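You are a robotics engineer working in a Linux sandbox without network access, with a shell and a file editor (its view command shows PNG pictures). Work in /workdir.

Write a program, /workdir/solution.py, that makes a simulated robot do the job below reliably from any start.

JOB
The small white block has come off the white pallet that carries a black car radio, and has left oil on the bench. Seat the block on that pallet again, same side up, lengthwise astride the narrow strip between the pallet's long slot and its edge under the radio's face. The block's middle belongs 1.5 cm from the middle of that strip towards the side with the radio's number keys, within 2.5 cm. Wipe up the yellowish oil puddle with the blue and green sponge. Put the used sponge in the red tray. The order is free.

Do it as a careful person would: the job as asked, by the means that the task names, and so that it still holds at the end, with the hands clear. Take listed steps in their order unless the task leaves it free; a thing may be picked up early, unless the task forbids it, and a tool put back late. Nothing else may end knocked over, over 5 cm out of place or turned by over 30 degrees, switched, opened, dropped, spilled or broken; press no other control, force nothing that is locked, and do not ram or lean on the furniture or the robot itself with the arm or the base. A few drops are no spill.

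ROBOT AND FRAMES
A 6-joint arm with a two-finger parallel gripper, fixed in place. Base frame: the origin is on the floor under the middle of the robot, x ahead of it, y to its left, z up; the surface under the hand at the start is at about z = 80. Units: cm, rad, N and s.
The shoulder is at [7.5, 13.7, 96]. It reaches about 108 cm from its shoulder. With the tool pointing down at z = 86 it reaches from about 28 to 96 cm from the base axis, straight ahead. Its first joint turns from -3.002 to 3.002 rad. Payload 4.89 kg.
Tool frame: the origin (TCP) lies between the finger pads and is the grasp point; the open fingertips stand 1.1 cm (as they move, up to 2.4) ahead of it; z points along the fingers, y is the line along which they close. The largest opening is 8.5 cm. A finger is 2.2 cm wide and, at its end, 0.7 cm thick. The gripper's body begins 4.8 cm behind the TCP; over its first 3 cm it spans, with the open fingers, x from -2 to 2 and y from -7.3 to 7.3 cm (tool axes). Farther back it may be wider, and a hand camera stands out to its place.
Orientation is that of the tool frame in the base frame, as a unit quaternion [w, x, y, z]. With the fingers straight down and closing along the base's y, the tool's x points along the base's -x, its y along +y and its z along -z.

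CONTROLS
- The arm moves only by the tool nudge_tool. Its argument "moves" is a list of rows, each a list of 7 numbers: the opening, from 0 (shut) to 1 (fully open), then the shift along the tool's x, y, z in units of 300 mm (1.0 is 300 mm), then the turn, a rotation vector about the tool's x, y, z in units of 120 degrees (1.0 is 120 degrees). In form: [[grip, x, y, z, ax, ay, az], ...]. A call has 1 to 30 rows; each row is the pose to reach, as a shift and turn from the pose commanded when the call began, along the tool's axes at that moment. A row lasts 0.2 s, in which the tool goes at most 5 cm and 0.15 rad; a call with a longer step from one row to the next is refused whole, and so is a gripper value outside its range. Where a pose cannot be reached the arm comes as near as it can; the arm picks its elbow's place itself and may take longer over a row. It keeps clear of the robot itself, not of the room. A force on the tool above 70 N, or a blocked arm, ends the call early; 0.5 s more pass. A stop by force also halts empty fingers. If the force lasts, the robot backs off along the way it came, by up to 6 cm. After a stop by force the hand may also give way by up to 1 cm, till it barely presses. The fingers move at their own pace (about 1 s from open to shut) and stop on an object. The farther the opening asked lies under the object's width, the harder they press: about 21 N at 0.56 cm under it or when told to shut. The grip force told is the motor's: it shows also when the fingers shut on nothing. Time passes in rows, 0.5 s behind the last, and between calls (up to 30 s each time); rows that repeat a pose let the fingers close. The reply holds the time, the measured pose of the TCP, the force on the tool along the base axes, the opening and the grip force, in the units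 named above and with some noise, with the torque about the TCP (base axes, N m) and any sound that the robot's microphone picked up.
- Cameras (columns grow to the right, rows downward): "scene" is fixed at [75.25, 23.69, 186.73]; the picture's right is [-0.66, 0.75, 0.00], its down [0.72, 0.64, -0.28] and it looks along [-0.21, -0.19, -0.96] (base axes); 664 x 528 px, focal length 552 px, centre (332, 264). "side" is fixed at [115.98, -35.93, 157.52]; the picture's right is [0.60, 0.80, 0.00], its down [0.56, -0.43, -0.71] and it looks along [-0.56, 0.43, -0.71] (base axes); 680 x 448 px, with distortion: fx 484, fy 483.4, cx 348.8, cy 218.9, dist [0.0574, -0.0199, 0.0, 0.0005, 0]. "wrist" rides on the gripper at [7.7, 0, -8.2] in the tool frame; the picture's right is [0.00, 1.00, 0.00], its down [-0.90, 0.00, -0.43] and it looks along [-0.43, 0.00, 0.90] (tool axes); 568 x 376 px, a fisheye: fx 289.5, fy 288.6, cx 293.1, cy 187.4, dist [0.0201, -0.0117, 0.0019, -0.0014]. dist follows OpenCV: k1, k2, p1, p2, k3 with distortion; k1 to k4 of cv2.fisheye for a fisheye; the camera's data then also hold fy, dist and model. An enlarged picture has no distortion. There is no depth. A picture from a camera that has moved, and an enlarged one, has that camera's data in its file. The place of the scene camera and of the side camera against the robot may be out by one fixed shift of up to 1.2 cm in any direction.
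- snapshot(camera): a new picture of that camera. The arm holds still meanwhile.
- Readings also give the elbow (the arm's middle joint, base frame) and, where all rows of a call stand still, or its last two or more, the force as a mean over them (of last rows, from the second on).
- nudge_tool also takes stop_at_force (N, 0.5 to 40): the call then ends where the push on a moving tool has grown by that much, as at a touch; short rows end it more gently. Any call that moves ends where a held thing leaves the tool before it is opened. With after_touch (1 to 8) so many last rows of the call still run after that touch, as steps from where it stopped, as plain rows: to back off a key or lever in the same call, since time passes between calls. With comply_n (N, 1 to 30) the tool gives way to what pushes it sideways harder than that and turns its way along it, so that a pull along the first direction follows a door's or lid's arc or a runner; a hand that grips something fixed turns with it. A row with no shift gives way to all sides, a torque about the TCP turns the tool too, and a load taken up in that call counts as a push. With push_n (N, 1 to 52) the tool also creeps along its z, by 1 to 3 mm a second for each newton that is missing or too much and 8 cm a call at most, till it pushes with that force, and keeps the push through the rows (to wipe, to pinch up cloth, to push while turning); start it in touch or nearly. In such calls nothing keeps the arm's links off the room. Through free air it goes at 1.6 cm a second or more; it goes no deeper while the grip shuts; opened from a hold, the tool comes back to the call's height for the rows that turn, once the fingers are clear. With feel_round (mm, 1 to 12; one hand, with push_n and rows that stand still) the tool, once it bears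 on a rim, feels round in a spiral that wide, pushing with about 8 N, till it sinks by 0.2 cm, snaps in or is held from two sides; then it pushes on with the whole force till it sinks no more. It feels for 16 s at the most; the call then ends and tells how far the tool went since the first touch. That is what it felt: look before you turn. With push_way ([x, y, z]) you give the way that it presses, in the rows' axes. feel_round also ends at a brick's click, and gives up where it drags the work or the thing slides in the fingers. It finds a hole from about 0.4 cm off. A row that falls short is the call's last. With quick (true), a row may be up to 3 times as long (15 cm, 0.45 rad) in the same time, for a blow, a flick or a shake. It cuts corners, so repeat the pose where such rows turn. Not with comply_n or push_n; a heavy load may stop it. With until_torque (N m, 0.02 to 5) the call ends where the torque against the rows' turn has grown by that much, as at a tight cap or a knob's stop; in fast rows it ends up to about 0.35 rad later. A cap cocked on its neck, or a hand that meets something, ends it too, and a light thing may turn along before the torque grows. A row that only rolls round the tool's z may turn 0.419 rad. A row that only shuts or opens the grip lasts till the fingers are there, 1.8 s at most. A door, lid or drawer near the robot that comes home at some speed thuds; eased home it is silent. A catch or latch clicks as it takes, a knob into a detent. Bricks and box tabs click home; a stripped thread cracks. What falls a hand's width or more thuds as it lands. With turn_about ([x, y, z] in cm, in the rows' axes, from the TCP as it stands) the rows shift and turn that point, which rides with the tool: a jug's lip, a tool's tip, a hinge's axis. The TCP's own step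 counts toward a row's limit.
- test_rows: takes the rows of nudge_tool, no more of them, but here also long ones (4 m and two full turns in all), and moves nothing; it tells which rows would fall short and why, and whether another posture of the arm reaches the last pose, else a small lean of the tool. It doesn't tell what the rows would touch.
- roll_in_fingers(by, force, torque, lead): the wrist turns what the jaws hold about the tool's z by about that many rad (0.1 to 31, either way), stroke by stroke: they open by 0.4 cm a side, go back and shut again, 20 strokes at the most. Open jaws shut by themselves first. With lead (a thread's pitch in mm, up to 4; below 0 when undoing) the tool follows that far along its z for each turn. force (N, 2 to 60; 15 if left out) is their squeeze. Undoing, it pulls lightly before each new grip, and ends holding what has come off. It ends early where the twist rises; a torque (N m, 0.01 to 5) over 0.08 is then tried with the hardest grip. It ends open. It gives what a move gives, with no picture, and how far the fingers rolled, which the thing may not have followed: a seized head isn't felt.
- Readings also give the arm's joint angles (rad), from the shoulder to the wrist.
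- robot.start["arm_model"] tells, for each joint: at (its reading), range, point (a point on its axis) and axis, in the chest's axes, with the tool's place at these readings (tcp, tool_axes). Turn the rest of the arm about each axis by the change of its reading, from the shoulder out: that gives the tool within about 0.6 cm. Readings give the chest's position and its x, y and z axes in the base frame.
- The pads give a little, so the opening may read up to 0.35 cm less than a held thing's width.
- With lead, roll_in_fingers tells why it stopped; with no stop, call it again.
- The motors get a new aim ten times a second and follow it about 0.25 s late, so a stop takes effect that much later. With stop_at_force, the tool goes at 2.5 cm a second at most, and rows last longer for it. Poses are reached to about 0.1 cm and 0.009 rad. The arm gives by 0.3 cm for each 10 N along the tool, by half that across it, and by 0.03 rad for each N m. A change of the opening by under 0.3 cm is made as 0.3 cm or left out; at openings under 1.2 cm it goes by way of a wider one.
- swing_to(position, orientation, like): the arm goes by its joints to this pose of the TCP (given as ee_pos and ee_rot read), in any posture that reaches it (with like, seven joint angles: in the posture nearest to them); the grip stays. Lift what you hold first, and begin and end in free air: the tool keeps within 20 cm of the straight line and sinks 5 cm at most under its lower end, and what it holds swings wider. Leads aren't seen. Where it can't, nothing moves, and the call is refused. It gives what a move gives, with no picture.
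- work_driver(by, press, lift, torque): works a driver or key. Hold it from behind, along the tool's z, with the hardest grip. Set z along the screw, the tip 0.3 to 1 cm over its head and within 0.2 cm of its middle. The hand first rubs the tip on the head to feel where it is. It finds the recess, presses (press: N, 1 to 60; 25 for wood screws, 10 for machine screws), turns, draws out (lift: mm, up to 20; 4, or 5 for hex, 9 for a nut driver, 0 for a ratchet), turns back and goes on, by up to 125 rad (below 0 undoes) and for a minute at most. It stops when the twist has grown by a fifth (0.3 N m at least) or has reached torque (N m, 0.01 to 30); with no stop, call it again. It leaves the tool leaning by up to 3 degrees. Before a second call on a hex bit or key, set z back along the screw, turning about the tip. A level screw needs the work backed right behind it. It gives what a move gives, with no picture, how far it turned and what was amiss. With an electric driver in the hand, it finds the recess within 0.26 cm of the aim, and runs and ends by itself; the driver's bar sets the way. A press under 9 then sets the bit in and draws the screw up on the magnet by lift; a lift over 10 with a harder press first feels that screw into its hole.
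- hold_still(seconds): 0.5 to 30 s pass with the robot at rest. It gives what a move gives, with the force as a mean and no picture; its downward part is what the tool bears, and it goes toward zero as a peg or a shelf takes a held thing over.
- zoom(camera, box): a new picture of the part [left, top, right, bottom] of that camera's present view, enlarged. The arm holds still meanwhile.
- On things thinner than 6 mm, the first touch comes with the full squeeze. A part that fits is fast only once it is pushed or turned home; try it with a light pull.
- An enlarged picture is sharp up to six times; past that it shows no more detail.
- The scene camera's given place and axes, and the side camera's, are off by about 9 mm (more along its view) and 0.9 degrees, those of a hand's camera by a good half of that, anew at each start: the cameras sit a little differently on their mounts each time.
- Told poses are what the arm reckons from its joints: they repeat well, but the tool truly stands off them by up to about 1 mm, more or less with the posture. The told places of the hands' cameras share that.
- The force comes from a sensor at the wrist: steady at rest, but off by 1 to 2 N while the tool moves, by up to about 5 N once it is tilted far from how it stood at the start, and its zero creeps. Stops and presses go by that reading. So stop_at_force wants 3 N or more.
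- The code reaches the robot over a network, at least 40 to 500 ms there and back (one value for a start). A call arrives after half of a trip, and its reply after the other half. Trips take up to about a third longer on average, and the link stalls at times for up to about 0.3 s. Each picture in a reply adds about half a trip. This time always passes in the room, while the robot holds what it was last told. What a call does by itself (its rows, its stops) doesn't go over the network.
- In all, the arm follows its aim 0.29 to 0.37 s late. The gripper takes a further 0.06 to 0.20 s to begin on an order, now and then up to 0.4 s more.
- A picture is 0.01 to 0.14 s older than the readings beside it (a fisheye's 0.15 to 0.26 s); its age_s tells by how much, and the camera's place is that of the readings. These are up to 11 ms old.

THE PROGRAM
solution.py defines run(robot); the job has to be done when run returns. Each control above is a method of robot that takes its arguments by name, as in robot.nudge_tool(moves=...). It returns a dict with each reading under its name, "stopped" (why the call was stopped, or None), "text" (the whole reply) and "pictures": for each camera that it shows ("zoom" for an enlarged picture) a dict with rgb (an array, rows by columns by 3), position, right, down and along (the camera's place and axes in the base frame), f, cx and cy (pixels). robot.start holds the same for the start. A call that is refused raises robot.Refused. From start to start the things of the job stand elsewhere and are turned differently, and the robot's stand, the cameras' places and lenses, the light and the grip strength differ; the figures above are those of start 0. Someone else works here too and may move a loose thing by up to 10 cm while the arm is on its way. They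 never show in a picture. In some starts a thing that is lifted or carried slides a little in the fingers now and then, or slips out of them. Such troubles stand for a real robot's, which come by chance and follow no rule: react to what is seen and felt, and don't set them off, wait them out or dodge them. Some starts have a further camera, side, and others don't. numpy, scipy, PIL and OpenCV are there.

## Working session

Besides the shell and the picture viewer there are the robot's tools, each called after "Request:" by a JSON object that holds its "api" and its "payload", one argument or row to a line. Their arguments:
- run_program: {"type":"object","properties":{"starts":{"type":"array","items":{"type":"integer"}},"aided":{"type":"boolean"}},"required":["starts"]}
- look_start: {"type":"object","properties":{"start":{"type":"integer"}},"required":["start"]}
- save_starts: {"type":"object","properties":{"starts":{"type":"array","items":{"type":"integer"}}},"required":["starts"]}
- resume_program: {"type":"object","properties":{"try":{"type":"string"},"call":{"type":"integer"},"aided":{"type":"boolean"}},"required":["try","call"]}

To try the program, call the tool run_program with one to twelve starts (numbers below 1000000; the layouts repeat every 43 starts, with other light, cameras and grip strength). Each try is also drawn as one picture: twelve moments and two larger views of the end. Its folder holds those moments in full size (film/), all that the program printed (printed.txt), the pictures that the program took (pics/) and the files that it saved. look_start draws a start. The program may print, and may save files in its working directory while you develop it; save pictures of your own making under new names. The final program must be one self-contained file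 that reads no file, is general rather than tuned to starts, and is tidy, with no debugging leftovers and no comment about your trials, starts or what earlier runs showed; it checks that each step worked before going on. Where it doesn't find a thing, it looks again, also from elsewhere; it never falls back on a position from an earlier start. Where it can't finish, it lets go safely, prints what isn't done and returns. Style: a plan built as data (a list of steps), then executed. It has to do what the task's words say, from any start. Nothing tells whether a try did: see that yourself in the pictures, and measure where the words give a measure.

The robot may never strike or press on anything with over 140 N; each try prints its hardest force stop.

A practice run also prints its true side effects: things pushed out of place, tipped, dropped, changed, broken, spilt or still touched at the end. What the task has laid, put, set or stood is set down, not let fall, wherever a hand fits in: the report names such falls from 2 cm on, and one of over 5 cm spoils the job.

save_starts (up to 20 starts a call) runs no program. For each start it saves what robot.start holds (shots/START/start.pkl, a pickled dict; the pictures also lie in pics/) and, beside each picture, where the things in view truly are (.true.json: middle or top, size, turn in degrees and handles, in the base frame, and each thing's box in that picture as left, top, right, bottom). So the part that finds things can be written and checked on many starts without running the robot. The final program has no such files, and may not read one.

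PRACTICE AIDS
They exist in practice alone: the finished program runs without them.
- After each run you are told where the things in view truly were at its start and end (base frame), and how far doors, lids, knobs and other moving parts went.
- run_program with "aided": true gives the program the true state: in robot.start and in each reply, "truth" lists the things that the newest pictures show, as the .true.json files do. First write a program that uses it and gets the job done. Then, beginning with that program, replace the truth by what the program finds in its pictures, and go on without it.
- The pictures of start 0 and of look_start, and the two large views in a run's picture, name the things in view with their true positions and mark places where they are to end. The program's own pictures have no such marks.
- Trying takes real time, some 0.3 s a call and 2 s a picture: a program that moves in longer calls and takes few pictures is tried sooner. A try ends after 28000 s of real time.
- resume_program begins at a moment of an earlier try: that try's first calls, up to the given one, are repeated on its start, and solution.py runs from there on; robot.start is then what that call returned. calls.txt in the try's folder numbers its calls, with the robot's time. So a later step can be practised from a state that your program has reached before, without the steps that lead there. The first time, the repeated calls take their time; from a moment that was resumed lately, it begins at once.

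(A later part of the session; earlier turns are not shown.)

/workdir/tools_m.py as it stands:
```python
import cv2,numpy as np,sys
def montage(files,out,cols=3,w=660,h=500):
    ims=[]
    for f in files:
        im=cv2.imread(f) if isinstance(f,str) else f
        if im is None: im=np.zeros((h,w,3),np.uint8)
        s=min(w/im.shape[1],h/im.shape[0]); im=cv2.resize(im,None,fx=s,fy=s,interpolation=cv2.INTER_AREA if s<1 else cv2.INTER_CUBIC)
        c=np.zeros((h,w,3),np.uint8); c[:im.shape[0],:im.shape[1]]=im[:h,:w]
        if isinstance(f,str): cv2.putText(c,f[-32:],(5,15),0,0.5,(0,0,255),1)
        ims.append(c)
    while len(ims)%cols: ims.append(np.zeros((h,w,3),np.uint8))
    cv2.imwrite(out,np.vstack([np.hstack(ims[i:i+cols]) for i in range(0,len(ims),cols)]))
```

Request:
{"api": "run_program", "payload": {
  "starts": [210,205,198,201,203,207,212,215,217,221,227,233]
}}

```text
start 210: the program ran to its end; ended at 245 s after 135 calls; force stops 0; side effects: none; picture: runs/031_start210/film.png
truly, at the start (base frame, cm): small white edge block middle [52.2, 43.8, 80.9], turned 164.0 degrees; pallet front edge top [47.3, 71.0, 80.0], turned 0.0 degrees; sponge middle [25.1, 54.9, 81.6]; reject tray middle [56.5, 53.8, 82.7], turned 100.0 degrees; screwdriver bit middle [73.2, 46.7, 83.1], turned to -0.0 degrees (shut 0.0, open 360.0); screwdriver chuck middle [75.8, 46.7, 83.1], slid to -0.0 (shut 0.0, open 0.3); pan head screw middle [69.4, 55.3, 80.7], turned 99.0 degrees; pan head screw middle [69.7, 56.9, 80.7], turned 151.0 degrees; steel screw dish middle [71.5, 55.5, 80.9], turned 0.0 degrees
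truly, at the end (base frame, cm): small white edge block middle [47.4, 71.1, 80.9], turned 0.0 degrees; pallet front edge top [47.3, 71.0, 80.0], turned 0.0 degrees; sponge middle [56.4, 53.8, 82.0]; reject tray middle [56.5, 53.8, 82.7], turned 100.0 degrees; screwdriver bit middle [73.2, 46.7, 83.1], turned to -0.0 degrees (shut 0.0, open 360.0); pan head screw middle [69.4, 55.3, 80.7], turned 99.0 degrees; screwdriver chuck middle [75.8, 46.7, 83.1], slid to -0.0 (shut 0.0, open 0.3); pan head screw middle [69.7, 56.9, 80.7], turned 151.0 degrees; radio number one key middle [54.2, 76.3, 92.1], slid to -0.0 (shut 0.0, open 0.1); radio eject key middle [55.7, 76.7, 93.6], slid to -0.0 (shut 0.0, open 0.1); steel screw dish middle [71.5, 55.5, 80.9], turned 0.0 degrees; radio upper right soft key middle [52.2, 75.9, 90.2], slid to -0.0 (shut 0.0, open 0.1); radio number four key middle [54.2, 76.1, 90.8], slid to -0.0 (shut 0.0, open 0.1); radio number two key middle [55.7, 76.4, 92.1], slid to -0.0 (shut 0.0, open 0.1); radio upper left soft key middle [39.9, 75.9, 90.2], slid to -0.0 (shut 0.0, open 0.1); radio power key middle [36.4, 76.7, 93.6], slid to -0.0 (shut 0.0, open 0.1)
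truly, parts that move: screwdriver bit turns from 0 (shut) to 360 (open) degrees: -0 at the start, -0 to -0 on the way, -0 at the end; screwdriver chuck slides from 0 (shut) to 3 (open) mm: -0 at the start, -0 to -0 on the way, -0 at the end; radio eject key slides from 0 (shut) to 1 (open) mm: -0 at the start, -0 to -0 on the way, -0 at the end; radio number one key slides from 0 (shut) to 1 (open) mm: -0 at the start, -0 to -0 on the way, -0 at the end; radio number two key slides from 0 (shut) to 1 (open) mm: -0 at the start, -0 to -0 on the way, -0 at the end; radio upper right soft key slides from 0 (shut) to 1 (open) mm: -0 at the start, -0 to -0 on the way, -0 at the end; radio number four key slides from 0 (shut) to 1 (open) mm: -0 at the start, -0 to -0 on the way, -0 at the end; radio number three key slides from 0 (shut) to 1 (open) mm: -0 at the start, -0 to -0 on the way, -0 at the end
done: the pallet is found and measured
done: the block is seated on the pallet
done: the oil is wiped up
done: the sponge is laid in the red tray
done: the block is in its seat at the end
done: the hand is clear of the work

start 205: the program ran to its end; ended at 200 s after 135 calls; force stops 0; side effects: none; picture: runs/031_start205/film.png
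truly, at the start (base frame, cm): small white edge block middle [82.7, -2.8, 80.9], turned -55.0 degrees; pallet front edge top [94.2, 20.3, 80.0], turned -45.0 degrees; sponge middle [60.1, 13.2, 81.6]; reject tray middle [76.9, -13.9, 82.7], turned 137.0 degrees
truly, at the end (base frame, cm): small white edge block middle [94.4, 20.4, 80.9], turned -45.0 degrees; pallet front edge top [94.2, 20.3, 80.0], turned -45.0 degrees; sponge middle [76.8, -13.9, 82.0]; reject tray middle [76.9, -13.9, 82.7], turned 137.0 degrees; screwdriver bit middle [95.4, -15.2, 83.1], turned to -0.0 degrees (shut 0.0, open 360.0); screwdriver chuck middle [97.2, -17.0, 83.1], slid to -0.0 (shut 0.0, open 0.3); radio number one key middle [102.8, 19.2, 92.1], slid to -0.0 (shut 0.0, open 0.1); radio eject key middle [104.2, 18.4, 93.6], slid to -0.0 (shut 0.0, open 0.1); radio upper right soft key middle [101.1, 20.4, 90.2], slid to -0.0 (shut 0.0, open 0.1); steel screw dish middle [100.4, -7.7, 80.9], turned -45.0 degrees; radio number four key middle [102.7, 19.1, 90.8], slid to -0.0 (shut 0.0, open 0.1); radio number two key middle [104.0, 18.3, 92.1], slid to -0.0 (shut 0.0, open 0.1); radio upper left soft key middle [92.4, 29.1, 90.2], slid to -0.0 (shut 0.0, open 0.1); radio power key middle [90.5, 32.1, 93.6], slid to -0.0 (shut 0.0, open 0.1); radio am key middle [91.0, 31.1, 92.0], slid to -0.0 (shut 0.0, open 0.1); radio number five key middle [103.9, 18.1, 90.8], slid to -0.0 (shut 0.0, open 0.1)
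truly, parts that move: radio eject key slides from 0 (shut) to 1 (open) mm: -0 at the start, -0 to -0 on the way, -0 at the end; radio number one key slides from 0 (shut) to 1 (open) mm: -0 at the start, -0 to -0 on the way, -0 at the end; radio upper right soft key slides from 0 (shut) to 1 (open) mm: -0 at the start, -0 to -0 on the way, -0 at the end; radio number two key slides from 0 (shut) to 1 (open) mm: -0 at the start, -0 to -0 on the way, -0 at the end; radio number four key slides from 0 (shut) to 1 (open) mm: -0 at the start, -0 to -0 on the way, -0 at the end; radio power key slides from 0 (shut) to 1 (open) mm: -0 at the start, -0 to -0 on the way, -0 at the end; radio upper left soft key slides from 0 (shut) to 1 (open) mm: -0 at the start, -0 to -0 on the way, -0 at the end; radio am key slides from 0 (shut) to 1 (open) mm: -0 at the start, -0 to -0 on the way, -0 at the end
done: the pallet is found and measured
done: the block is seated on the pallet
done: the oil is wiped up
done: the sponge is laid in the red tray
done: the block is in its seat at the end
done: the hand is clear of the work

start 198: the program ran to its end; ended at 225 s after 135 calls; force stops 0; side effects: none; picture: runs/031_start198/film.png
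truly, at the start (base frame, cm): small white edge block middle [98.0, 2.7, 80.9], turned -6.0 degrees; pallet front edge top [97.8, 16.8, 80.0], turned -45.0 degrees; sponge middle [75.4, 20.3, 81.7]; reject tray middle [85.8, -33.7, 82.7], turned 119.0 degrees
truly, at the end (base frame, cm): small white edge block middle [98.0, 16.8, 80.9], turned -45.0 degrees; pallet front edge top [97.8, 16.8, 80.0], turned -45.0 degrees; sponge middle [85.9, -33.9, 82.0]; reject tray middle [85.8, -33.7, 82.7], turned 119.0 degrees; screwdriver bit middle [99.0, -18.7, 83.1], turned to -0.0 degrees (shut 0.0, open 360.0); screwdriver chuck middle [100.8, -20.5, 83.1], slid to -0.0 (shut 0.0, open 0.3); radio number one key middle [106.4, 15.7, 92.1], slid to -0.0 (shut 0.0, open 0.1); radio eject key middle [107.7, 14.9, 93.6], slid to -0.0 (shut 0.0, open 0.1); radio upper right soft key middle [104.7, 16.8, 90.2], slid to -0.0 (shut 0.0, open 0.1); steel screw dish middle [103.9, -11.3, 80.9], turned -45.0 degrees; radio number four key middle [106.2, 15.6, 90.8], slid to -0.0 (shut 0.0, open 0.1); radio number two key middle [107.5, 14.7, 92.1], slid to -0.0 (shut 0.0, open 0.1); radio upper left soft key middle [96.0, 25.5, 90.2], slid to -0.0 (shut 0.0, open 0.1); radio power key middle [94.0, 28.5, 93.6], slid to -0.0 (shut 0.0, open 0.1); radio am key middle [94.5, 27.6, 92.0], slid to -0.0 (shut 0.0, open 0.1); radio number five key middle [107.4, 14.6, 90.8], slid to -0.0 (shut 0.0, open 0.1)
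truly, parts that move: radio power key slides from 0 (shut) to 1 (open) mm: -0 at the start, -0 to -0 on the way, -0 at the end; radio am key slides from 0 (shut) to 1 (open) mm: -0 at the start, -0 to -0 on the way, -0 at the end; radio upper left soft key slides from 0 (shut) to 1 (open) mm: -0 at the start, -0 to -0 on the way, -0 at the end; radio fm key slides from 0 (shut) to 1 (open) mm: -0 at the start, -0 to -0 on the way, -0 at the end; radio disc key slides from 0 (shut) to 1 (open) mm: -0 at the start, -0 to -0 on the way, -0 at the end; radio aux key slides from 0 (shut) to 1 (open) mm: -0 at the start, -0 to -0 on the way, -0 at the end; radio test key slides from 0 (shut) to 1 (open) mm: -0 at the start, -0 to -0 on the way, -0 at the end; radio lower left soft key slides from 0 (shut) to 1 (open) mm: -0 at the start, -0 to -0 on the way, -0 at the end
done: the pallet is found and measured
done: the block is seated on the pallet
done: the oil is wiped up
done: the sponge is laid in the red tray
done: the block is in its seat at the end
done: the hand is clear of the work

start 201: the program ran to its end; ended at 527 s after 360 calls; force stops 0; side effects: none; picture: runs/031_start201/film.png
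truly, at the start (base frame, cm): small white edge block middle [87.2, -9.1, 80.9], turned 112.0 degrees; pallet front edge top [94.3, 13.2, 80.0], turned -45.0 degrees; sponge middle [46.6, 6.0, 81.6]; reject tray middle [77.4, -27.7, 82.7], turned 33.0 degrees; label printer plug middle [40.5, 42.6, 86.2], turned -45.0 degrees; printer lid middle [21.2, 36.7, 88.2], turned to -0.0 degrees (shut 0.0, open 110.0); blue print button middle [18.0, 29.3, 87.7], slid to -0.0 (shut 0.0, open 0.2); scan button middle [50.4, 25.2, 82.6], slid to -0.0 (shut 0.0, open 0.2); label printer cord middle [34.1, 40.7, 80.8]; label printer middle [18.8, 34.4, 83.9], turned -45.0 degrees; yellow code scanner middle [51.3, 24.4, 81.3], turned -45.0 degrees
truly, at the end (base frame, cm): small white edge block middle [93.5, -10.4, 80.9], turned 119.0 degrees; pallet front edge top [94.3, 13.2, 80.0], turned -45.0 degrees; sponge middle [77.2, -27.8, 82.0]; reject tray middle [77.4, -27.7, 82.7], turned 33.0 degrees; screwdriver bit middle [95.4, -22.3, 83.1], turned to -0.0 degrees (shut 0.0, open 360.0); pan head screw middle [99.0, -13.8, 80.7], turned 55.0 degrees; screwdriver chuck middle [97.2, -24.1, 83.1], slid to -0.0 (shut 0.0, open 0.3); pan head screw middle [100.3, -12.8, 80.7], turned 107.0 degrees; radio number one key middle [102.8, 12.1, 92.1], slid to -0.0 (shut 0.0, open 0.1); radio eject key middle [104.2, 11.3, 93.6], slid to -0.0 (shut 0.0, open 0.1); radio upper right soft key middle [101.1, 13.3, 90.2], slid to -0.0 (shut 0.0, open 0.1); steel screw dish middle [100.7, -15.1, 80.9], turned -44.0 degrees; radio number four key middle [102.7, 12.0, 90.8], slid to -0.0 (shut 0.0, open 0.1); radio number two key middle [104.0, 11.2, 92.1], slid to -0.0 (shut 0.0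, open 0.1); radio upper left soft key middle [92.4, 21.9, 90.2], slid to -0.0 (shut 0.0, open 0.1); radio power key middle [90.5, 25.0, 93.6], slid to -0.0 (shut 0.0, open 0.1)
truly, parts that move: printer lid turns from 0 (shut) to 110 (open) degrees: -0 at the start, -0 to -0 on the way, -0 at the end; blue print button slides from 0 (shut) to 2 (open) mm: -0 at the start, -0 to -0 on the way, -0 at the end; scan button slides from 0 (shut) to 2 (open) mm: -0 at the start, -0 to -0 on the way, -0 at the end; radio power key slides from 0 (shut) to 1 (open) mm: -0 at the start, -0 to -0 on the way, -0 at the end; radio am key slides from 0 (shut) to 1 (open) mm: -0 at the start, -0 to -0 on the way, -0 at the end; radio upper left soft key slides from 0 (shut) to 1 (open) mm: -0 at the start, -0 to -0 on the way, -0 at the end; radio number one key slides from 0 (shut) to 1 (open) mm: -0 at the start, -0 to -0 on the way, -0 at the end; radio eject key slides from 0 (shut) to 1 (open) mm: -0 at the start, -0 to -0 on the way, -0 at the end
setback: the block is no longer where it was
setback: the fingers met something on their way down to the block
setback: the fingers met something on their way down to the block
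setback: the fingers met something on their way down to the block
setback: the fingers met something on their way down to the block
setback: the fingers met something on their way down to the block
setback: the fingers met something on their way down to the block
setback: the fingers met something on their way down to the block
setback: the fingers met something on their way down to the block
setback: the fingers met something on their way down to the block
setback: the fingers met something on their way down to the block
setback: the fingers met something on their way down to the block
setback: the fingers met something on their way down to the block
setback: the fingers met something on their way down to the block
setback: the fingers met something on their way down to the block
done: the pallet is found and measured
NOT done: the block is seated on the pallet
done: the oil is wiped up
done: the sponge is laid in the red tray
NOT done: the block is in its seat at the end
done: the hand is clear of the work

start 203: the program ran to its end; ended at 192 s after 126 calls; force stops 0; side effects: none; picture: runs/031_start203/film.png
truly, at the start (base frame, cm): small white edge block middle [85.6, 7.8, 80.9], turned 173.0 degrees; pallet front edge top [94.2, 20.3, 80.0], turned -45.0 degrees; sponge middle [50.8, 3.8, 81.6]; reject tray middle [83.2, -22.7, 82.7], turned 134.0 degrees
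truly, at the end (base frame, cm): small white edge block middle [94.5, 20.2, 80.9], turned -45.0 degrees; pallet front edge top [94.2, 20.3, 80.0], turned -45.0 degrees; sponge middle [83.1, -22.8, 82.0]; reject tray middle [83.2, -22.7, 82.7], turned 134.0 degrees; screwdriver bit middle [95.4, -15.2, 83.1], turned to -0.0 degrees (shut 0.0, open 360.0); screwdriver chuck middle [97.2, -17.0, 83.1], slid to -0.0 (shut 0.0, open 0.3); steel screw dish middle [100.4, -7.7, 80.9], turned -45.0 degrees; radio number one key middle [102.8, 19.2, 92.1], slid to -0.0 (shut 0.0, open 0.1); radio eject key middle [104.2, 18.4, 93.6], slid to -0.0 (shut 0.0, open 0.1); radio upper right soft key middle [101.1, 20.4, 90.2], slid to -0.0 (shut 0.0, open 0.1); radio number four key middle [102.7, 19.1, 90.8], slid to -0.0 (shut 0.0, open 0.1); radio number two key middle [104.0, 18.3, 92.1], slid to -0.0 (shut 0.0, open 0.1); radio upper left soft key middle [92.4, 29.1, 90.2], slid to -0.0 (shut 0.0, open 0.1); radio number five key middle [103.9, 18.1, 90.8], slid to -0.0 (shut 0.0, open 0.1); radio number seven key middle [102.6, 19.0, 89.5], slid to -0.0 (shut 0.0, open 0.1); radio power key middle [90.5, 32.1, 93.6], slid to -0.0 (shut 0.0, open 0.1)
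truly, parts that move: radio power key slides from 0 (shut) to 1 (open) mm: -0 at the start, -0 to -0 on the way, -0 at the end; radio am key slides from 0 (shut) to 1 (open) mm: -0 at the start, -0 to -0 on the way, -0 at the end; radio upper left soft key slides from 0 (shut) to 1 (open) mm: -0 at the start, -0 to -0 on the way, -0 at the end; radio fm key slides from 0 (shut) to 1 (open) mm: -0 at the start, -0 to -0 on the way, -0 at the end; radio disc key slides from 0 (shut) to 1 (open) mm: -0 at the start, -0 to -0 on the way, -0 at the end; radio number one key slides from 0 (shut) to 1 (open) mm: -0 at the start, -0 to -0 on the way, -0 at the end; radio eject key slides from 0 (shut) to 1 (open) mm: -0 at the start, -0 to -0 on the way, -0 at the end; radio upper right soft key slides from 0 (shut) to 1 (open) mm: -0 at the start, -0 to -0 on the way, -0 at the end
setback: the block is no longer where it was
done: the pallet is found and measured
done: the block is seated on the pallet
done: the oil is wiped up
done: the sponge is laid in the red tray
done: the block is in its seat at the end
done: the hand is clear of the work

start 207: the program ran to its end; ended at 245 s after 154 calls; force stops 0; side effects: none; picture: runs/031_start207/film.png
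truly, at the start (base frame, cm): small white edge block middle [89.0, 5.2, 80.9], turned 111.0 degrees; pallet front edge top [94.2, 20.3, 80.0], turned -45.0 degrees; sponge middle [40.4, 12.2, 81.6]; reject tray middle [86.3, -37.9, 82.7], turned -163.0 degrees; scan button middle [50.4, 32.3, 82.6], slid to -0.0 (shut 0.0, open 0.2); blue print button middle [17.9, 36.4, 87.7], slid to -0.0 (shut 0.0, open 0.2); yellow code scanner middle [51.3, 31.5, 81.3], turned -45.0 degrees; printer lid middle [21.2, 43.8, 88.2], turned to -0.0 degrees (shut 0.0, open 110.0); label printer plug middle [40.5, 49.7, 86.2], turned -45.0 degrees; label printer middle [18.8, 41.4, 83.9], turned -45.0 degrees; label printer cord middle [34.1, 47.8, 80.8]
truly, at the end (base frame, cm): small white edge block middle [94.6, 20.2, 80.9], turned -45.0 degrees; pallet front edge top [94.2, 20.3, 80.0], turned -45.0 degrees; sponge middle [86.1, -38.1, 82.0]; reject tray middle [86.3, -37.9, 82.7], turned -163.0 degrees; screwdriver bit middle [95.4, -15.2, 83.1], turned to -0.0 degrees (shut 0.0, open 360.0); screwdriver chuck middle [97.2, -17.0, 83.1], slid to -0.0 (shut 0.0, open 0.3); radio eject key middle [104.2, 18.4, 93.6], slid to -0.0 (shut 0.0, open 0.1); steel screw dish middle [100.4, -7.7, 80.9], turned -45.0 degrees; radio upper right soft key middle [101.1, 20.4, 90.2], slid to -0.0 (shut 0.0, open 0.1); radio number two key middle [104.0, 18.3, 92.1], slid to -0.0 (shut 0.0, open 0.1); radio upper left soft key middle [92.4, 29.1, 90.2], slid to -0.0 (shut 0.0, open 0.1); radio power key middle [90.5, 32.1, 93.6], slid to -0.0 (shut 0.0, open 0.1); radio am key middle [91.0, 31.1, 92.0], slid to -0.0 (shut 0.0, open 0.1); radio number three key middle [105.2, 17.3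, 92.1], slid to -0.0 (shut 0.0, open 0.1); radio lower right soft key middle [100.9, 20.2, 88.1], slid to -0.0 (shut 0.0, open 0.1); radio number six key middle [105.0, 17.2, 90.7], slid to -0.0 (shut 0.0, open 0.1)
truly, parts that move: scan button slides from 0 (shut) to 2 (open) mm: -0 at the start, -0 to -0 on the way, -0 at the end; blue print button slides from 0 (shut) to 2 (open) mm: -0 at the start, -0 to -0 on the way, -0 at the end; printer lid turns from 0 (shut) to 110 (open) degrees: -0 at the start, -0 to -0 on the way, -0 at the end; radio power key slides from 0 (shut) to 1 (open) mm: -0 at the start, -0 to -0 on the way, -0 at the end; radio am key slides from 0 (shut) to 1 (open) mm: -0 at the start, -0 to -0 on the way, -0 at the end; radio fm key slides from 0 (shut) to 1 (open) mm: -0 at the start, -0 to -0 on the way, -0 at the end; radio upper left soft key slides from 0 (shut) to 1 (open) mm: -0 at the start, -0 to -0 on the way, -0 at the end; radio disc key slides from 0 (shut) to 1 (open) mm: -0 at the start, -0 to -0 on the way, -0 at the end
setback: the block is no longer where it was
done: the pallet is found and measured
done: the block is seated on the pallet
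done: the oil is wiped up
done: the sponge is laid in the red tray
done: the block is in its seat at the end
done: the hand is clear of the work

start 212: the program ran to its end; ended at 176 s after 106 calls; force stops 0; side effects: none; picture: runs/031_start212/film.png
truly, at the start (base frame, cm): small white edge block middle [89.4, 4.7, 80.9], turned -37.0 degrees; pallet front edge top [90.7, 16.8, 80.0], turned -45.0 degrees; sponge middle [54.9, 13.2, 81.6]; reject tray middle [76.0, -20.0, 82.7], turned 143.0 degrees; yellow code scanner middle [47.7, 27.9, 81.3], turned -45.0 degrees; scan button middle [46.9, 28.8, 82.6], slid to -0.0 (shut 0.0, open 0.2)
truly, at the end (base frame, cm): small white edge block middle [91.0, 16.6, 80.9], turned -45.0 degrees; pallet front edge top [90.7, 16.8, 80.0], turned -45.0 degrees; sponge middle [76.1, -20.1, 82.0]; reject tray middle [76.0, -20.0, 82.7], turned 143.0 degrees; screwdriver bit middle [91.9, -18.8, 83.1], turned to -0.0 degrees (shut 0.0, open 360.0); screwdriver chuck middle [93.7, -20.6, 83.1], slid to -0.0 (shut 0.0, open 0.3); radio number one key middle [99.3, 15.7, 92.1], slid to -0.0 (shut 0.0, open 0.1); radio eject key middle [100.6, 14.9, 93.6], slid to -0.0 (shut 0.0, open 0.1); steel screw dish middle [96.9, -11.3, 80.9], turned -45.0 degrees; radio upper right soft key middle [97.6, 16.8, 90.2], slid to -0.0 (shut 0.0, open 0.1); radio number four key middle [99.2, 15.5, 90.8], slid to -0.0 (shut 0.0, open 0.1); radio number two key middle [100.5, 14.7, 92.1], slid to -0.0 (shut 0.0, open 0.1); radio upper left soft key middle [88.9, 25.5, 90.2], slid to -0.0 (shut 0.0, open 0.1); radio power key middle [87.0, 28.5, 93.6], slid to -0.0 (shut 0.0, open 0.1); radio am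 key middle [87.4, 27.6, 92.0], slid to -0.0 (shut 0.0, open 0.1); radio number five key middle [100.3, 14.6, 90.8], slid to -0.0 (shut 0.0, open 0.1)
truly, parts that move: scan button slides from 0 (shut) to 2 (open) mm: -0 at the start, -0 to -0 on the way, -0 at the end; radio power key slides from 0 (shut) to 1 (open) mm: -0 at the start, -0 to -0 on the way, -0 at the end; radio am key slides from 0 (shut) to 1 (open) mm: -0 at the start, -0 to -0 on the way, -0 at the end; radio upper left soft key slides from 0 (shut) to 1 (open) mm: -0 at the start, -0 to -0 on the way, -0 at the end; radio fm key slides from 0 (shut) to 1 (open) mm: -0 at the start, -0 to -0 on the way, -0 at the end; radio disc key slides from 0 (shut) to 1 (open) mm: -0 at the start, -0 to -0 on the way, -0 at the end; radio aux key slides from 0 (shut) to 1 (open) mm: -0 at the start, -0 to -0 on the way, -0 at the end; radio lower left soft key slides from 0 (shut) to 1 (open) mm: -0 at the start, -0 to -0 on the way, -0 at the end
done: the pallet is found and measured
done: the block is seated on the pallet
done: the oil is wiped up
done: the sponge is laid in the red tray
done: the block is in its seat at the end
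done: the hand is clear of the work

start 215: the program ran to its end; ended at 323 s after 191 calls; force stops 0; side effects: none; picture: runs/031_start215/film.png
truly, at the start (base frame, cm): small white edge block middle [84.9, 0.9, 80.9], turned 63.0 degrees; pallet front edge top [90.7, 16.8, 80.0], turned -45.0 degrees; sponge middle [40.2, 12.0, 81.6]; reject tray middle [73.2, -20.3, 82.7], turned 4.0 degrees
truly, at the end (base frame, cm): small white edge block middle [91.0, 16.7, 80.9], turned -45.0 degrees; pallet front edge top [90.7, 16.8, 80.0], turned -45.0 degrees; sponge middle [73.3, -20.3, 82.0]; reject tray middle [73.2, -20.3, 82.7], turned 4.0 degrees; screwdriver bit middle [91.9, -18.7, 83.1], turned to -0.0 degrees (shut 0.0, open 360.0); screwdriver chuck middle [93.7, -20.5, 83.1], slid to -0.0 (shut 0.0, open 0.3); steel screw dish middle [96.9, -11.3, 80.9], turned -45.0 degrees; radio number one key middle [99.3, 15.7, 92.1], slid to -0.0 (shut 0.0, open 0.1); radio eject key middle [100.6, 14.9, 93.6], slid to -0.0 (shut 0.0, open 0.1); radio upper right soft key middle [97.6, 16.8, 90.2], slid to -0.0 (shut 0.0, open 0.1); radio number two key middle [100.5, 14.7, 92.1], slid to -0.0 (shut 0.0, open 0.1); radio upper left soft key middle [88.9, 25.5, 90.2], slid to -0.0 (shut 0.0, open 0.1); radio power key middle [87.0, 28.5, 93.6], slid to -0.0 (shut 0.0, open 0.1); radio am key middle [87.4, 27.6, 92.0], slid to -0.0 (shut 0.0, open 0.1); radio number three key middle [101.6, 13.8, 92.1], slid to -0.0 (shut 0.0, open 0.1); radio lower right soft key middle [97.4, 16.6, 88.1], slid to -0.0 (shut 0.0, open 0.1)
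truly, parts that move: radio power key slides from 0 (shut) to 1 (open) mm: -0 at the start, -0 to -0 on the way, -0 at the end; radio am key slides from 0 (shut) to 1 (open) mm: -0 at the start, -0 to -0 on the way, -0 at the end; radio upper left soft key slides from 0 (shut) to 1 (open) mm: -0 at the start, -0 to -0 on the way, -0 at the end; radio fm key slides from 0 (shut) to 1 (open) mm: -0 at the start, -0 to -0 on the way, -0 at the end; radio disc key slides from 0 (shut) to 1 (open) mm: -0 at the start, -0 to -0 on the way, -0 at the end; radio aux key slides from 0 (shut) to 1 (open) mm: -0 at the start, -0 to -0 on the way, -0 at the end; radio lower left soft key slides from 0 (shut) to 1 (open) mm: -0 at the start, -0 to -0 on the way, -0 at the end; radio test key slides from 0 (shut) to 1 (open) mm: -0 at the start, -0 to -0 on the way, -0 at the end
setback: the thing slipped out of the fingers
done: the pallet is found and measured
done: the block is seated on the pallet
done: the oil is wiped up
done: the sponge is laid in the red tray
done: the block is in its seat at the end
done: the hand is clear of the work

start 217: the program ran to its end; ended at 272 s after 158 calls; force stops 0; side effects: none; picture: runs/031_start217/film.png
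truly, at the start (base frame, cm): small white edge block middle [87.2, -1.6, 80.9], turned 41.0 degrees; pallet front edge top [90.7, 16.8, 80.0], turned -45.0 degrees; sponge middle [71.5, 8.8, 81.6]; reject tray middle [75.1, -20.6, 82.7], turned -23.0 degrees; scan button middle [46.9, 28.8, 82.6], slid to -0.0 (shut 0.0, open 0.2); label printer plug middle [37.0, 46.2, 86.2], turned -45.0 degrees; yellow code scanner middle [47.7, 27.9, 81.3], turned -45.0 degrees; printer lid middle [17.7, 40.3, 88.2], turned to -0.0 degrees (shut 0.0, open 110.0); label printer cord middle [30.6, 44.2, 80.8]; blue print button middle [14.4, 32.8, 87.7], slid to -0.0 (shut 0.0, open 0.2); label printer middle [15.3, 37.9, 83.9], turned -45.0 degrees
truly, at the end (base frame, cm): small white edge block middle [91.0, 16.7, 80.9], turned -45.0 degrees; pallet front edge top [90.7, 16.8, 80.0], turned -45.0 degrees; sponge middle [74.9, -20.7, 82.0]; reject tray middle [75.1, -20.6, 82.7], turned -23.0 degrees; screwdriver bit middle [91.9, -18.8, 83.1], turned to -0.0 degrees (shut 0.0, open 360.0); screwdriver chuck middle [93.7, -20.6, 83.1], slid to -0.0 (shut 0.0, open 0.3); radio number one key middle [99.3, 15.7, 92.1], slid to -0.0 (shut 0.0, open 0.1); radio eject key middle [100.6, 14.9, 93.6], slid to -0.0 (shut 0.0, open 0.1); radio upper right soft key middle [97.6, 16.8, 90.2], slid to -0.0 (shut 0.0, open 0.1); steel screw dish middle [96.9, -11.3, 80.9], turned -45.0 degrees; radio number four key middle [99.2, 15.5, 90.8], slid to -0.0 (shut 0.0, open 0.1); radio number two key middle [100.5, 14.7, 92.1], slid to -0.0 (shut 0.0, open 0.1); radio upper left soft key middle [88.9, 25.5, 90.2], slid to -0.0 (shut 0.0, open 0.1); radio power key middle [87.0, 28.5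, 93.6], slid to -0.0 (shut 0.0, open 0.1); radio am key middle [87.4, 27.6, 92.0], slid to -0.0 (shut 0.0, open 0.1); radio number five key middle [100.3, 14.6, 90.8], slid to -0.0 (shut 0.0, open 0.1)
truly, parts that move: scan button slides from 0 (shut) to 2 (open) mm: -0 at the start, -0 to -0 on the way, -0 at the end; printer lid turns from 0 (shut) to 110 (open) degrees: -0 at the start, -0 to -0 on the way, -0 at the end; blue print button slides from 0 (shut) to 2 (open) mm: -0 at the start, -0 to -0 on the way, -0 at the end; radio power key slides from 0 (shut) to 1 (open) mm: -0 at the start, -0 to -0 on the way, -0 at the end; radio am key slides from 0 (shut) to 1 (open) mm: -0 at the start, -0 to -0 on the way, -0 at the end; radio upper left soft key slides from 0 (shut) to 1 (open) mm: -0 at the start, -0 to -0 on the way, -0 at the end; radio fm key slides from 0 (shut) to 1 (open) mm: -0 at the start, -0 to -0 on the way, -0 at the end; radio disc key slides from 0 (shut) to 1 (open) mm: -0 at the start, -0 to -0 on the way, -0 at the end
setback: the thing slipped out of the fingers
setback: the thing slipped out of the fingers
done: the pallet is found and measured
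done: the block is seated on the pallet
done: the oil is wiped up
done: the sponge is laid in the red tray
done: the block is in its seat at the end
done: the hand is clear of the work

start 221: the program ran to its end; ended at 199 s after 107 calls; force stops 0; side effects: none; picture: runs/031_start221/film.png
truly, at the start (base frame, cm): small white edge block middle [92.1, -2.9, 80.9], turned -90.0 degrees; pallet front edge top [94.3, 13.3, 80.0], turned -45.0 degrees; sponge middle [75.8, 5.3, 81.6]; reject tray middle [87.1, -39.9, 82.7], turned 77.0 degrees
truly, at the end (base frame, cm): small white edge block middle [94.6, 13.1, 80.9], turned -45.0 degrees; pallet front edge top [94.3, 13.3, 80.0], turned -45.0 degrees; sponge middle [88.2, -40.4, 82.0]; reject tray middle [87.1, -39.9, 82.7], turned 77.0 degrees; screwdriver bit middle [95.4, -22.3, 83.1], turned to -0.0 degrees (shut 0.0, open 360.0); screwdriver chuck middle [97.2, -24.1, 83.1], slid to -0.0 (shut 0.0, open 0.3); radio number one key middle [102.8, 12.2, 92.1], slid to -0.0 (shut 0.0, open 0.1); steel screw dish middle [100.4, -14.8, 80.9], turned -45.0 degrees; radio eject key middle [104.2, 11.4, 93.6], slid to -0.0 (shut 0.0, open 0.1); radio upper right soft key middle [101.1, 13.3, 90.2], slid to -0.0 (shut 0.0, open 0.1); radio number four key middle [102.7, 12.0, 90.8], slid to -0.0 (shut 0.0, open 0.1); radio number two key middle [104.0, 11.2, 92.1], slid to -0.0 (shut 0.0, open 0.1); radio upper left soft key middle [92.4, 22.0, 90.2], slid to -0.0 (shut 0.0, open 0.1); radio power key middle [90.5, 25.0, 93.6], slid to -0.0 (shut 0.0, open 0.1); radio am key middle [91.0, 24.1, 92.0], slid to -0.0 (shut 0.0, open 0.1); radio number five key middle [103.9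, 11.1, 90.8], slid to -0.0 (shut 0.0, open 0.1)
truly, parts that move: radio power key slides from 0 (shut) to 1 (open) mm: -0 at the start, -0 to -0 on the way, -0 at the end; radio am key slides from 0 (shut) to 1 (open) mm: -0 at the start, -0 to -0 on the way, -0 at the end; radio upper left soft key slides from 0 (shut) to 1 (open) mm: -0 at the start, -0 to -0 on the way, -0 at the end; radio fm key slides from 0 (shut) to 1 (open) mm: -0 at the start, -0 to -0 on the way, -0 at the end; radio disc key slides from 0 (shut) to 1 (open) mm: -0 at the start, -0 to -0 on the way, -0 at the end; radio aux key slides from 0 (shut) to 1 (open) mm: -0 at the start, -0 to -0 on the way, -0 at the end; radio test key slides from 0 (shut) to 1 (open) mm: -0 at the start, -0 to -0 on the way, -0 at the end; radio lower left soft key slides from 0 (shut) to 1 (open) mm: -0 at the start, -0 to -0 on the way, -0 at the end
done: the pallet is found and measured
done: the block is seated on the pallet
done: the oil is wiped up
done: the sponge is laid in the red tray
done: the block is in its seat at the end
done: the hand is clear of the work

start 227: the program ran to its end; ended at 199 s after 106 calls; force stops 0; side effects: none; picture: runs/031_start227/film.png
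truly, at the start (base frame, cm): small white edge block middle [89.4, 3.0, 80.9], turned -33.0 degrees; pallet front edge top [94.3, 13.2, 80.0], turned -45.0 degrees; sponge middle [44.8, 1.8, 81.6]; reject tray middle [70.8, -28.1, 82.7], turned -103.0 degrees; label printer plug middle [40.5, 42.6, 86.2], turned -45.0 degrees; printer lid middle [21.2, 36.7, 88.2], turned to -0.0 degrees (shut 0.0, open 110.0); scan button middle [50.4, 25.2, 82.6], slid to -0.0 (shut 0.0, open 0.2); blue print button middle [18.0, 29.3, 87.7], slid to -0.0 (shut 0.0, open 0.2); yellow code scanner middle [51.3, 24.4, 81.3], turned -45.0 degrees; label printer cord middle [34.1, 40.7, 80.8]; label printer middle [18.8, 34.4, 83.9], turned -45.0 degrees
truly, at the end (base frame, cm): small white edge block middle [94.5, 13.1, 80.9], turned -45.0 degrees; pallet front edge top [94.3, 13.2, 80.0], turned -45.0 degrees; sponge middle [70.9, -28.1, 82.0]; reject tray middle [70.8, -28.1, 82.7], turned -103.0 degrees; screwdriver bit middle [95.4, -22.3, 83.1], turned to -0.0 degrees (shut 0.0, open 360.0); screwdriver chuck middle [97.2, -24.1, 83.1], slid to -0.0 (shut 0.0, open 0.3); radio number one key middle [102.8, 12.1, 92.1], slid to -0.0 (shut 0.0, open 0.1); steel screw dish middle [100.4, -14.8, 80.9], turned -45.0 degrees; radio eject key middle [104.2, 11.3, 93.6], slid to -0.0 (shut 0.0, open 0.1); radio upper right soft key middle [101.1, 13.3, 90.2], slid to -0.0 (shut 0.0, open 0.1); radio number four key middle [102.7, 12.0, 90.8], slid to -0.0 (shut 0.0, open 0.1); radio number two key middle [104.0, 11.2, 92.1], slid to -0.0 (shut 0.0, open 0.1); radio upper left soft key middle [92.4, 21.9, 90.2], slid to -0.0 (shut 0.0, open 0.1); radio power key middle [90.5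, 25.0, 93.6], slid to -0.0 (shut 0.0, open 0.1); radio number five key middle [103.9, 11.0, 90.8], slid to -0.0 (shut 0.0, open 0.1); radio am key middle [91.0, 24.0, 92.0], slid to -0.0 (shut 0.0, open 0.1)
truly, parts that move: printer lid turns from 0 (shut) to 110 (open) degrees: -0 at the start, -0 to -0 on the way, -0 at the end; scan button slides from 0 (shut) to 2 (open) mm: -0 at the start, -0 to -0 on the way, -0 at the end; blue print button slides from 0 (shut) to 2 (open) mm: -0 at the start, -0 to -0 on the way, -0 at the end; radio power key slides from 0 (shut) to 1 (open) mm: -0 at the start, -0 to -0 on the way, -0 at the end; radio am key slides from 0 (shut) to 1 (open) mm: -0 at the start, -0 to -0 on the way, -0 at the end; radio upper left soft key slides from 0 (shut) to 1 (open) mm: -0 at the start, -0 to -0 on the way, -0 at the end; radio fm key slides from 0 (shut) to 1 (open) mm: -0 at the start, -0 to -0 on the way, -0 at the end; radio disc key slides from 0 (shut) to 1 (open) mm: -0 at the start, -0 to -0 on the way, -0 at the end
done: the pallet is found and measured
done: the block is seated on the pallet
done: the oil is wiped up
done: the sponge is laid in the red tray
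done: the block is in its seat at the end
done: the hand is clear of the work

start 233: the program ran to its end; ended at 189 s after 107 calls; force stops 0; side effects: none; picture: runs/031_start233/film.png
truly, at the start (base frame, cm): small white edge block middle [83.6, -3.4, 80.9], turned -46.0 degrees; pallet front edge top [90.7, 16.8, 80.0], turned -45.0 degrees; sponge middle [41.4, 7.7, 81.6]; reject tray middle [76.5, -33.6, 82.7], turned -56.0 degrees
truly, at the end (base frame, cm): small white edge block middle [91.0, 16.7, 80.9], turned -45.0 degrees; pallet front edge top [90.7, 16.8, 80.0], turned -45.0 degrees; sponge middle [76.4, -33.6, 82.0]; reject tray middle [76.5, -33.6, 82.7], turned -56.0 degrees; screwdriver bit middle [91.9, -18.7, 83.1], turned to -0.0 degrees (shut 0.0, open 360.0); screwdriver chuck middle [93.7, -20.5, 83.1], slid to -0.0 (shut 0.0, open 0.3); radio number one key middle [99.3, 15.7, 92.1], slid to -0.0 (shut 0.0, open 0.1); radio eject key middle [100.6, 14.9, 93.6], slid to -0.0 (shut 0.0, open 0.1); steel screw dish middle [96.9, -11.3, 80.9], turned -45.0 degrees; radio upper right soft key middle [97.6, 16.8, 90.2], slid to -0.0 (shut 0.0, open 0.1); radio number four key middle [99.2, 15.6, 90.8], slid to -0.0 (shut 0.0, open 0.1); radio number two key middle [100.5, 14.7, 92.1], slid to -0.0 (shut 0.0, open 0.1); radio upper left soft key middle [88.9, 25.5, 90.2], slid to -0.0 (shut 0.0, open 0.1); radio power key middle [87.0, 28.5, 93.6], slid to -0.0 (shut 0.0, open 0.1); radio number five key middle [100.3, 14.6, 90.8], slid to -0.0 (shut 0.0, open 0.1); radio am key middle [87.4, 27.6, 92.0], slid to -0.0 (shut 0.0, open 0.1)
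truly, parts that move: radio power key slides from 0 (shut) to 1 (open) mm: -0 at the start, -0 to -0 on the way, -0 at the end; radio am key slides from 0 (shut) to 1 (open) mm: -0 at the start, -0 to -0 on the way, -0 at the end; radio upper left soft key slides from 0 (shut) to 1 (open) mm: -0 at the start, -0 to -0 on the way, -0 at the end; radio fm key slides from 0 (shut) to 1 (open) mm: -0 at the start, -0 to -0 on the way, -0 at the end; radio disc key slides from 0 (shut) to 1 (open) mm: -0 at the start, -0 to -0 on the way, -0 at the end; radio number one key slides from 0 (shut) to 1 (open) mm: -0 at the start, -0 to -0 on the way, -0 at the end; radio eject key slides from 0 (shut) to 1 (open) mm: -0 at the start, -0 to -0 on the way, -0 at the end; radio aux key slides from 0 (shut) to 1 (open) mm: -0 at the start, -0 to -0 on the way, -0 at the end
done: the pallet is found and measured
done: the block is seated on the pallet
done: the oil is wiped up
done: the sponge is laid in the red tray
done: the block is in its seat at the end
done: the hand is clear of the work
```

```bash
cd /workdir && ls runs/031_start201/pics/*.png | sed 's/.*\///' | head -24 | tr '\n' ' '; grep -n -i "stop" runs/031_start201/calls.txt | head -3 | cut -c1-220; python3 - <<'E'
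import glob,cv2,sys
sys.path.insert(0,'.')
from tools_m import montage
fs=sorted(glob.glob('runs/031_start201/pics/*.png')); fs=[f for f in fs if int(f.split('/')[-1][:3])>20][:6]
ims=[]
for f in fs:
    im=cv2.imread(f); cv2.putText(im,f.split('/')[-1][:-4],(5,30),0,1,(0,0,255),2); ims.append(im)
montage(ims,'tmp/a.png',3,440,360)
E
```

```text
000_scene.png 000_side.png 000_wrist.png 004_zoom.png 008_zoom.png 011_zoom.png 015_zoom.png 019_wrist.png 021_zoom.png 025_zoom.png 031_zoom.png 040_wrist.png 042_zoom.png 046_zoom.png 052_zoom.png 063_wrist.png 066_zoom.png 069_zoom.png 075_zoom.png 086_wrist.png 089_zoom.png 092_zoom.png 098_zoom.png 109_wrist.png 
```

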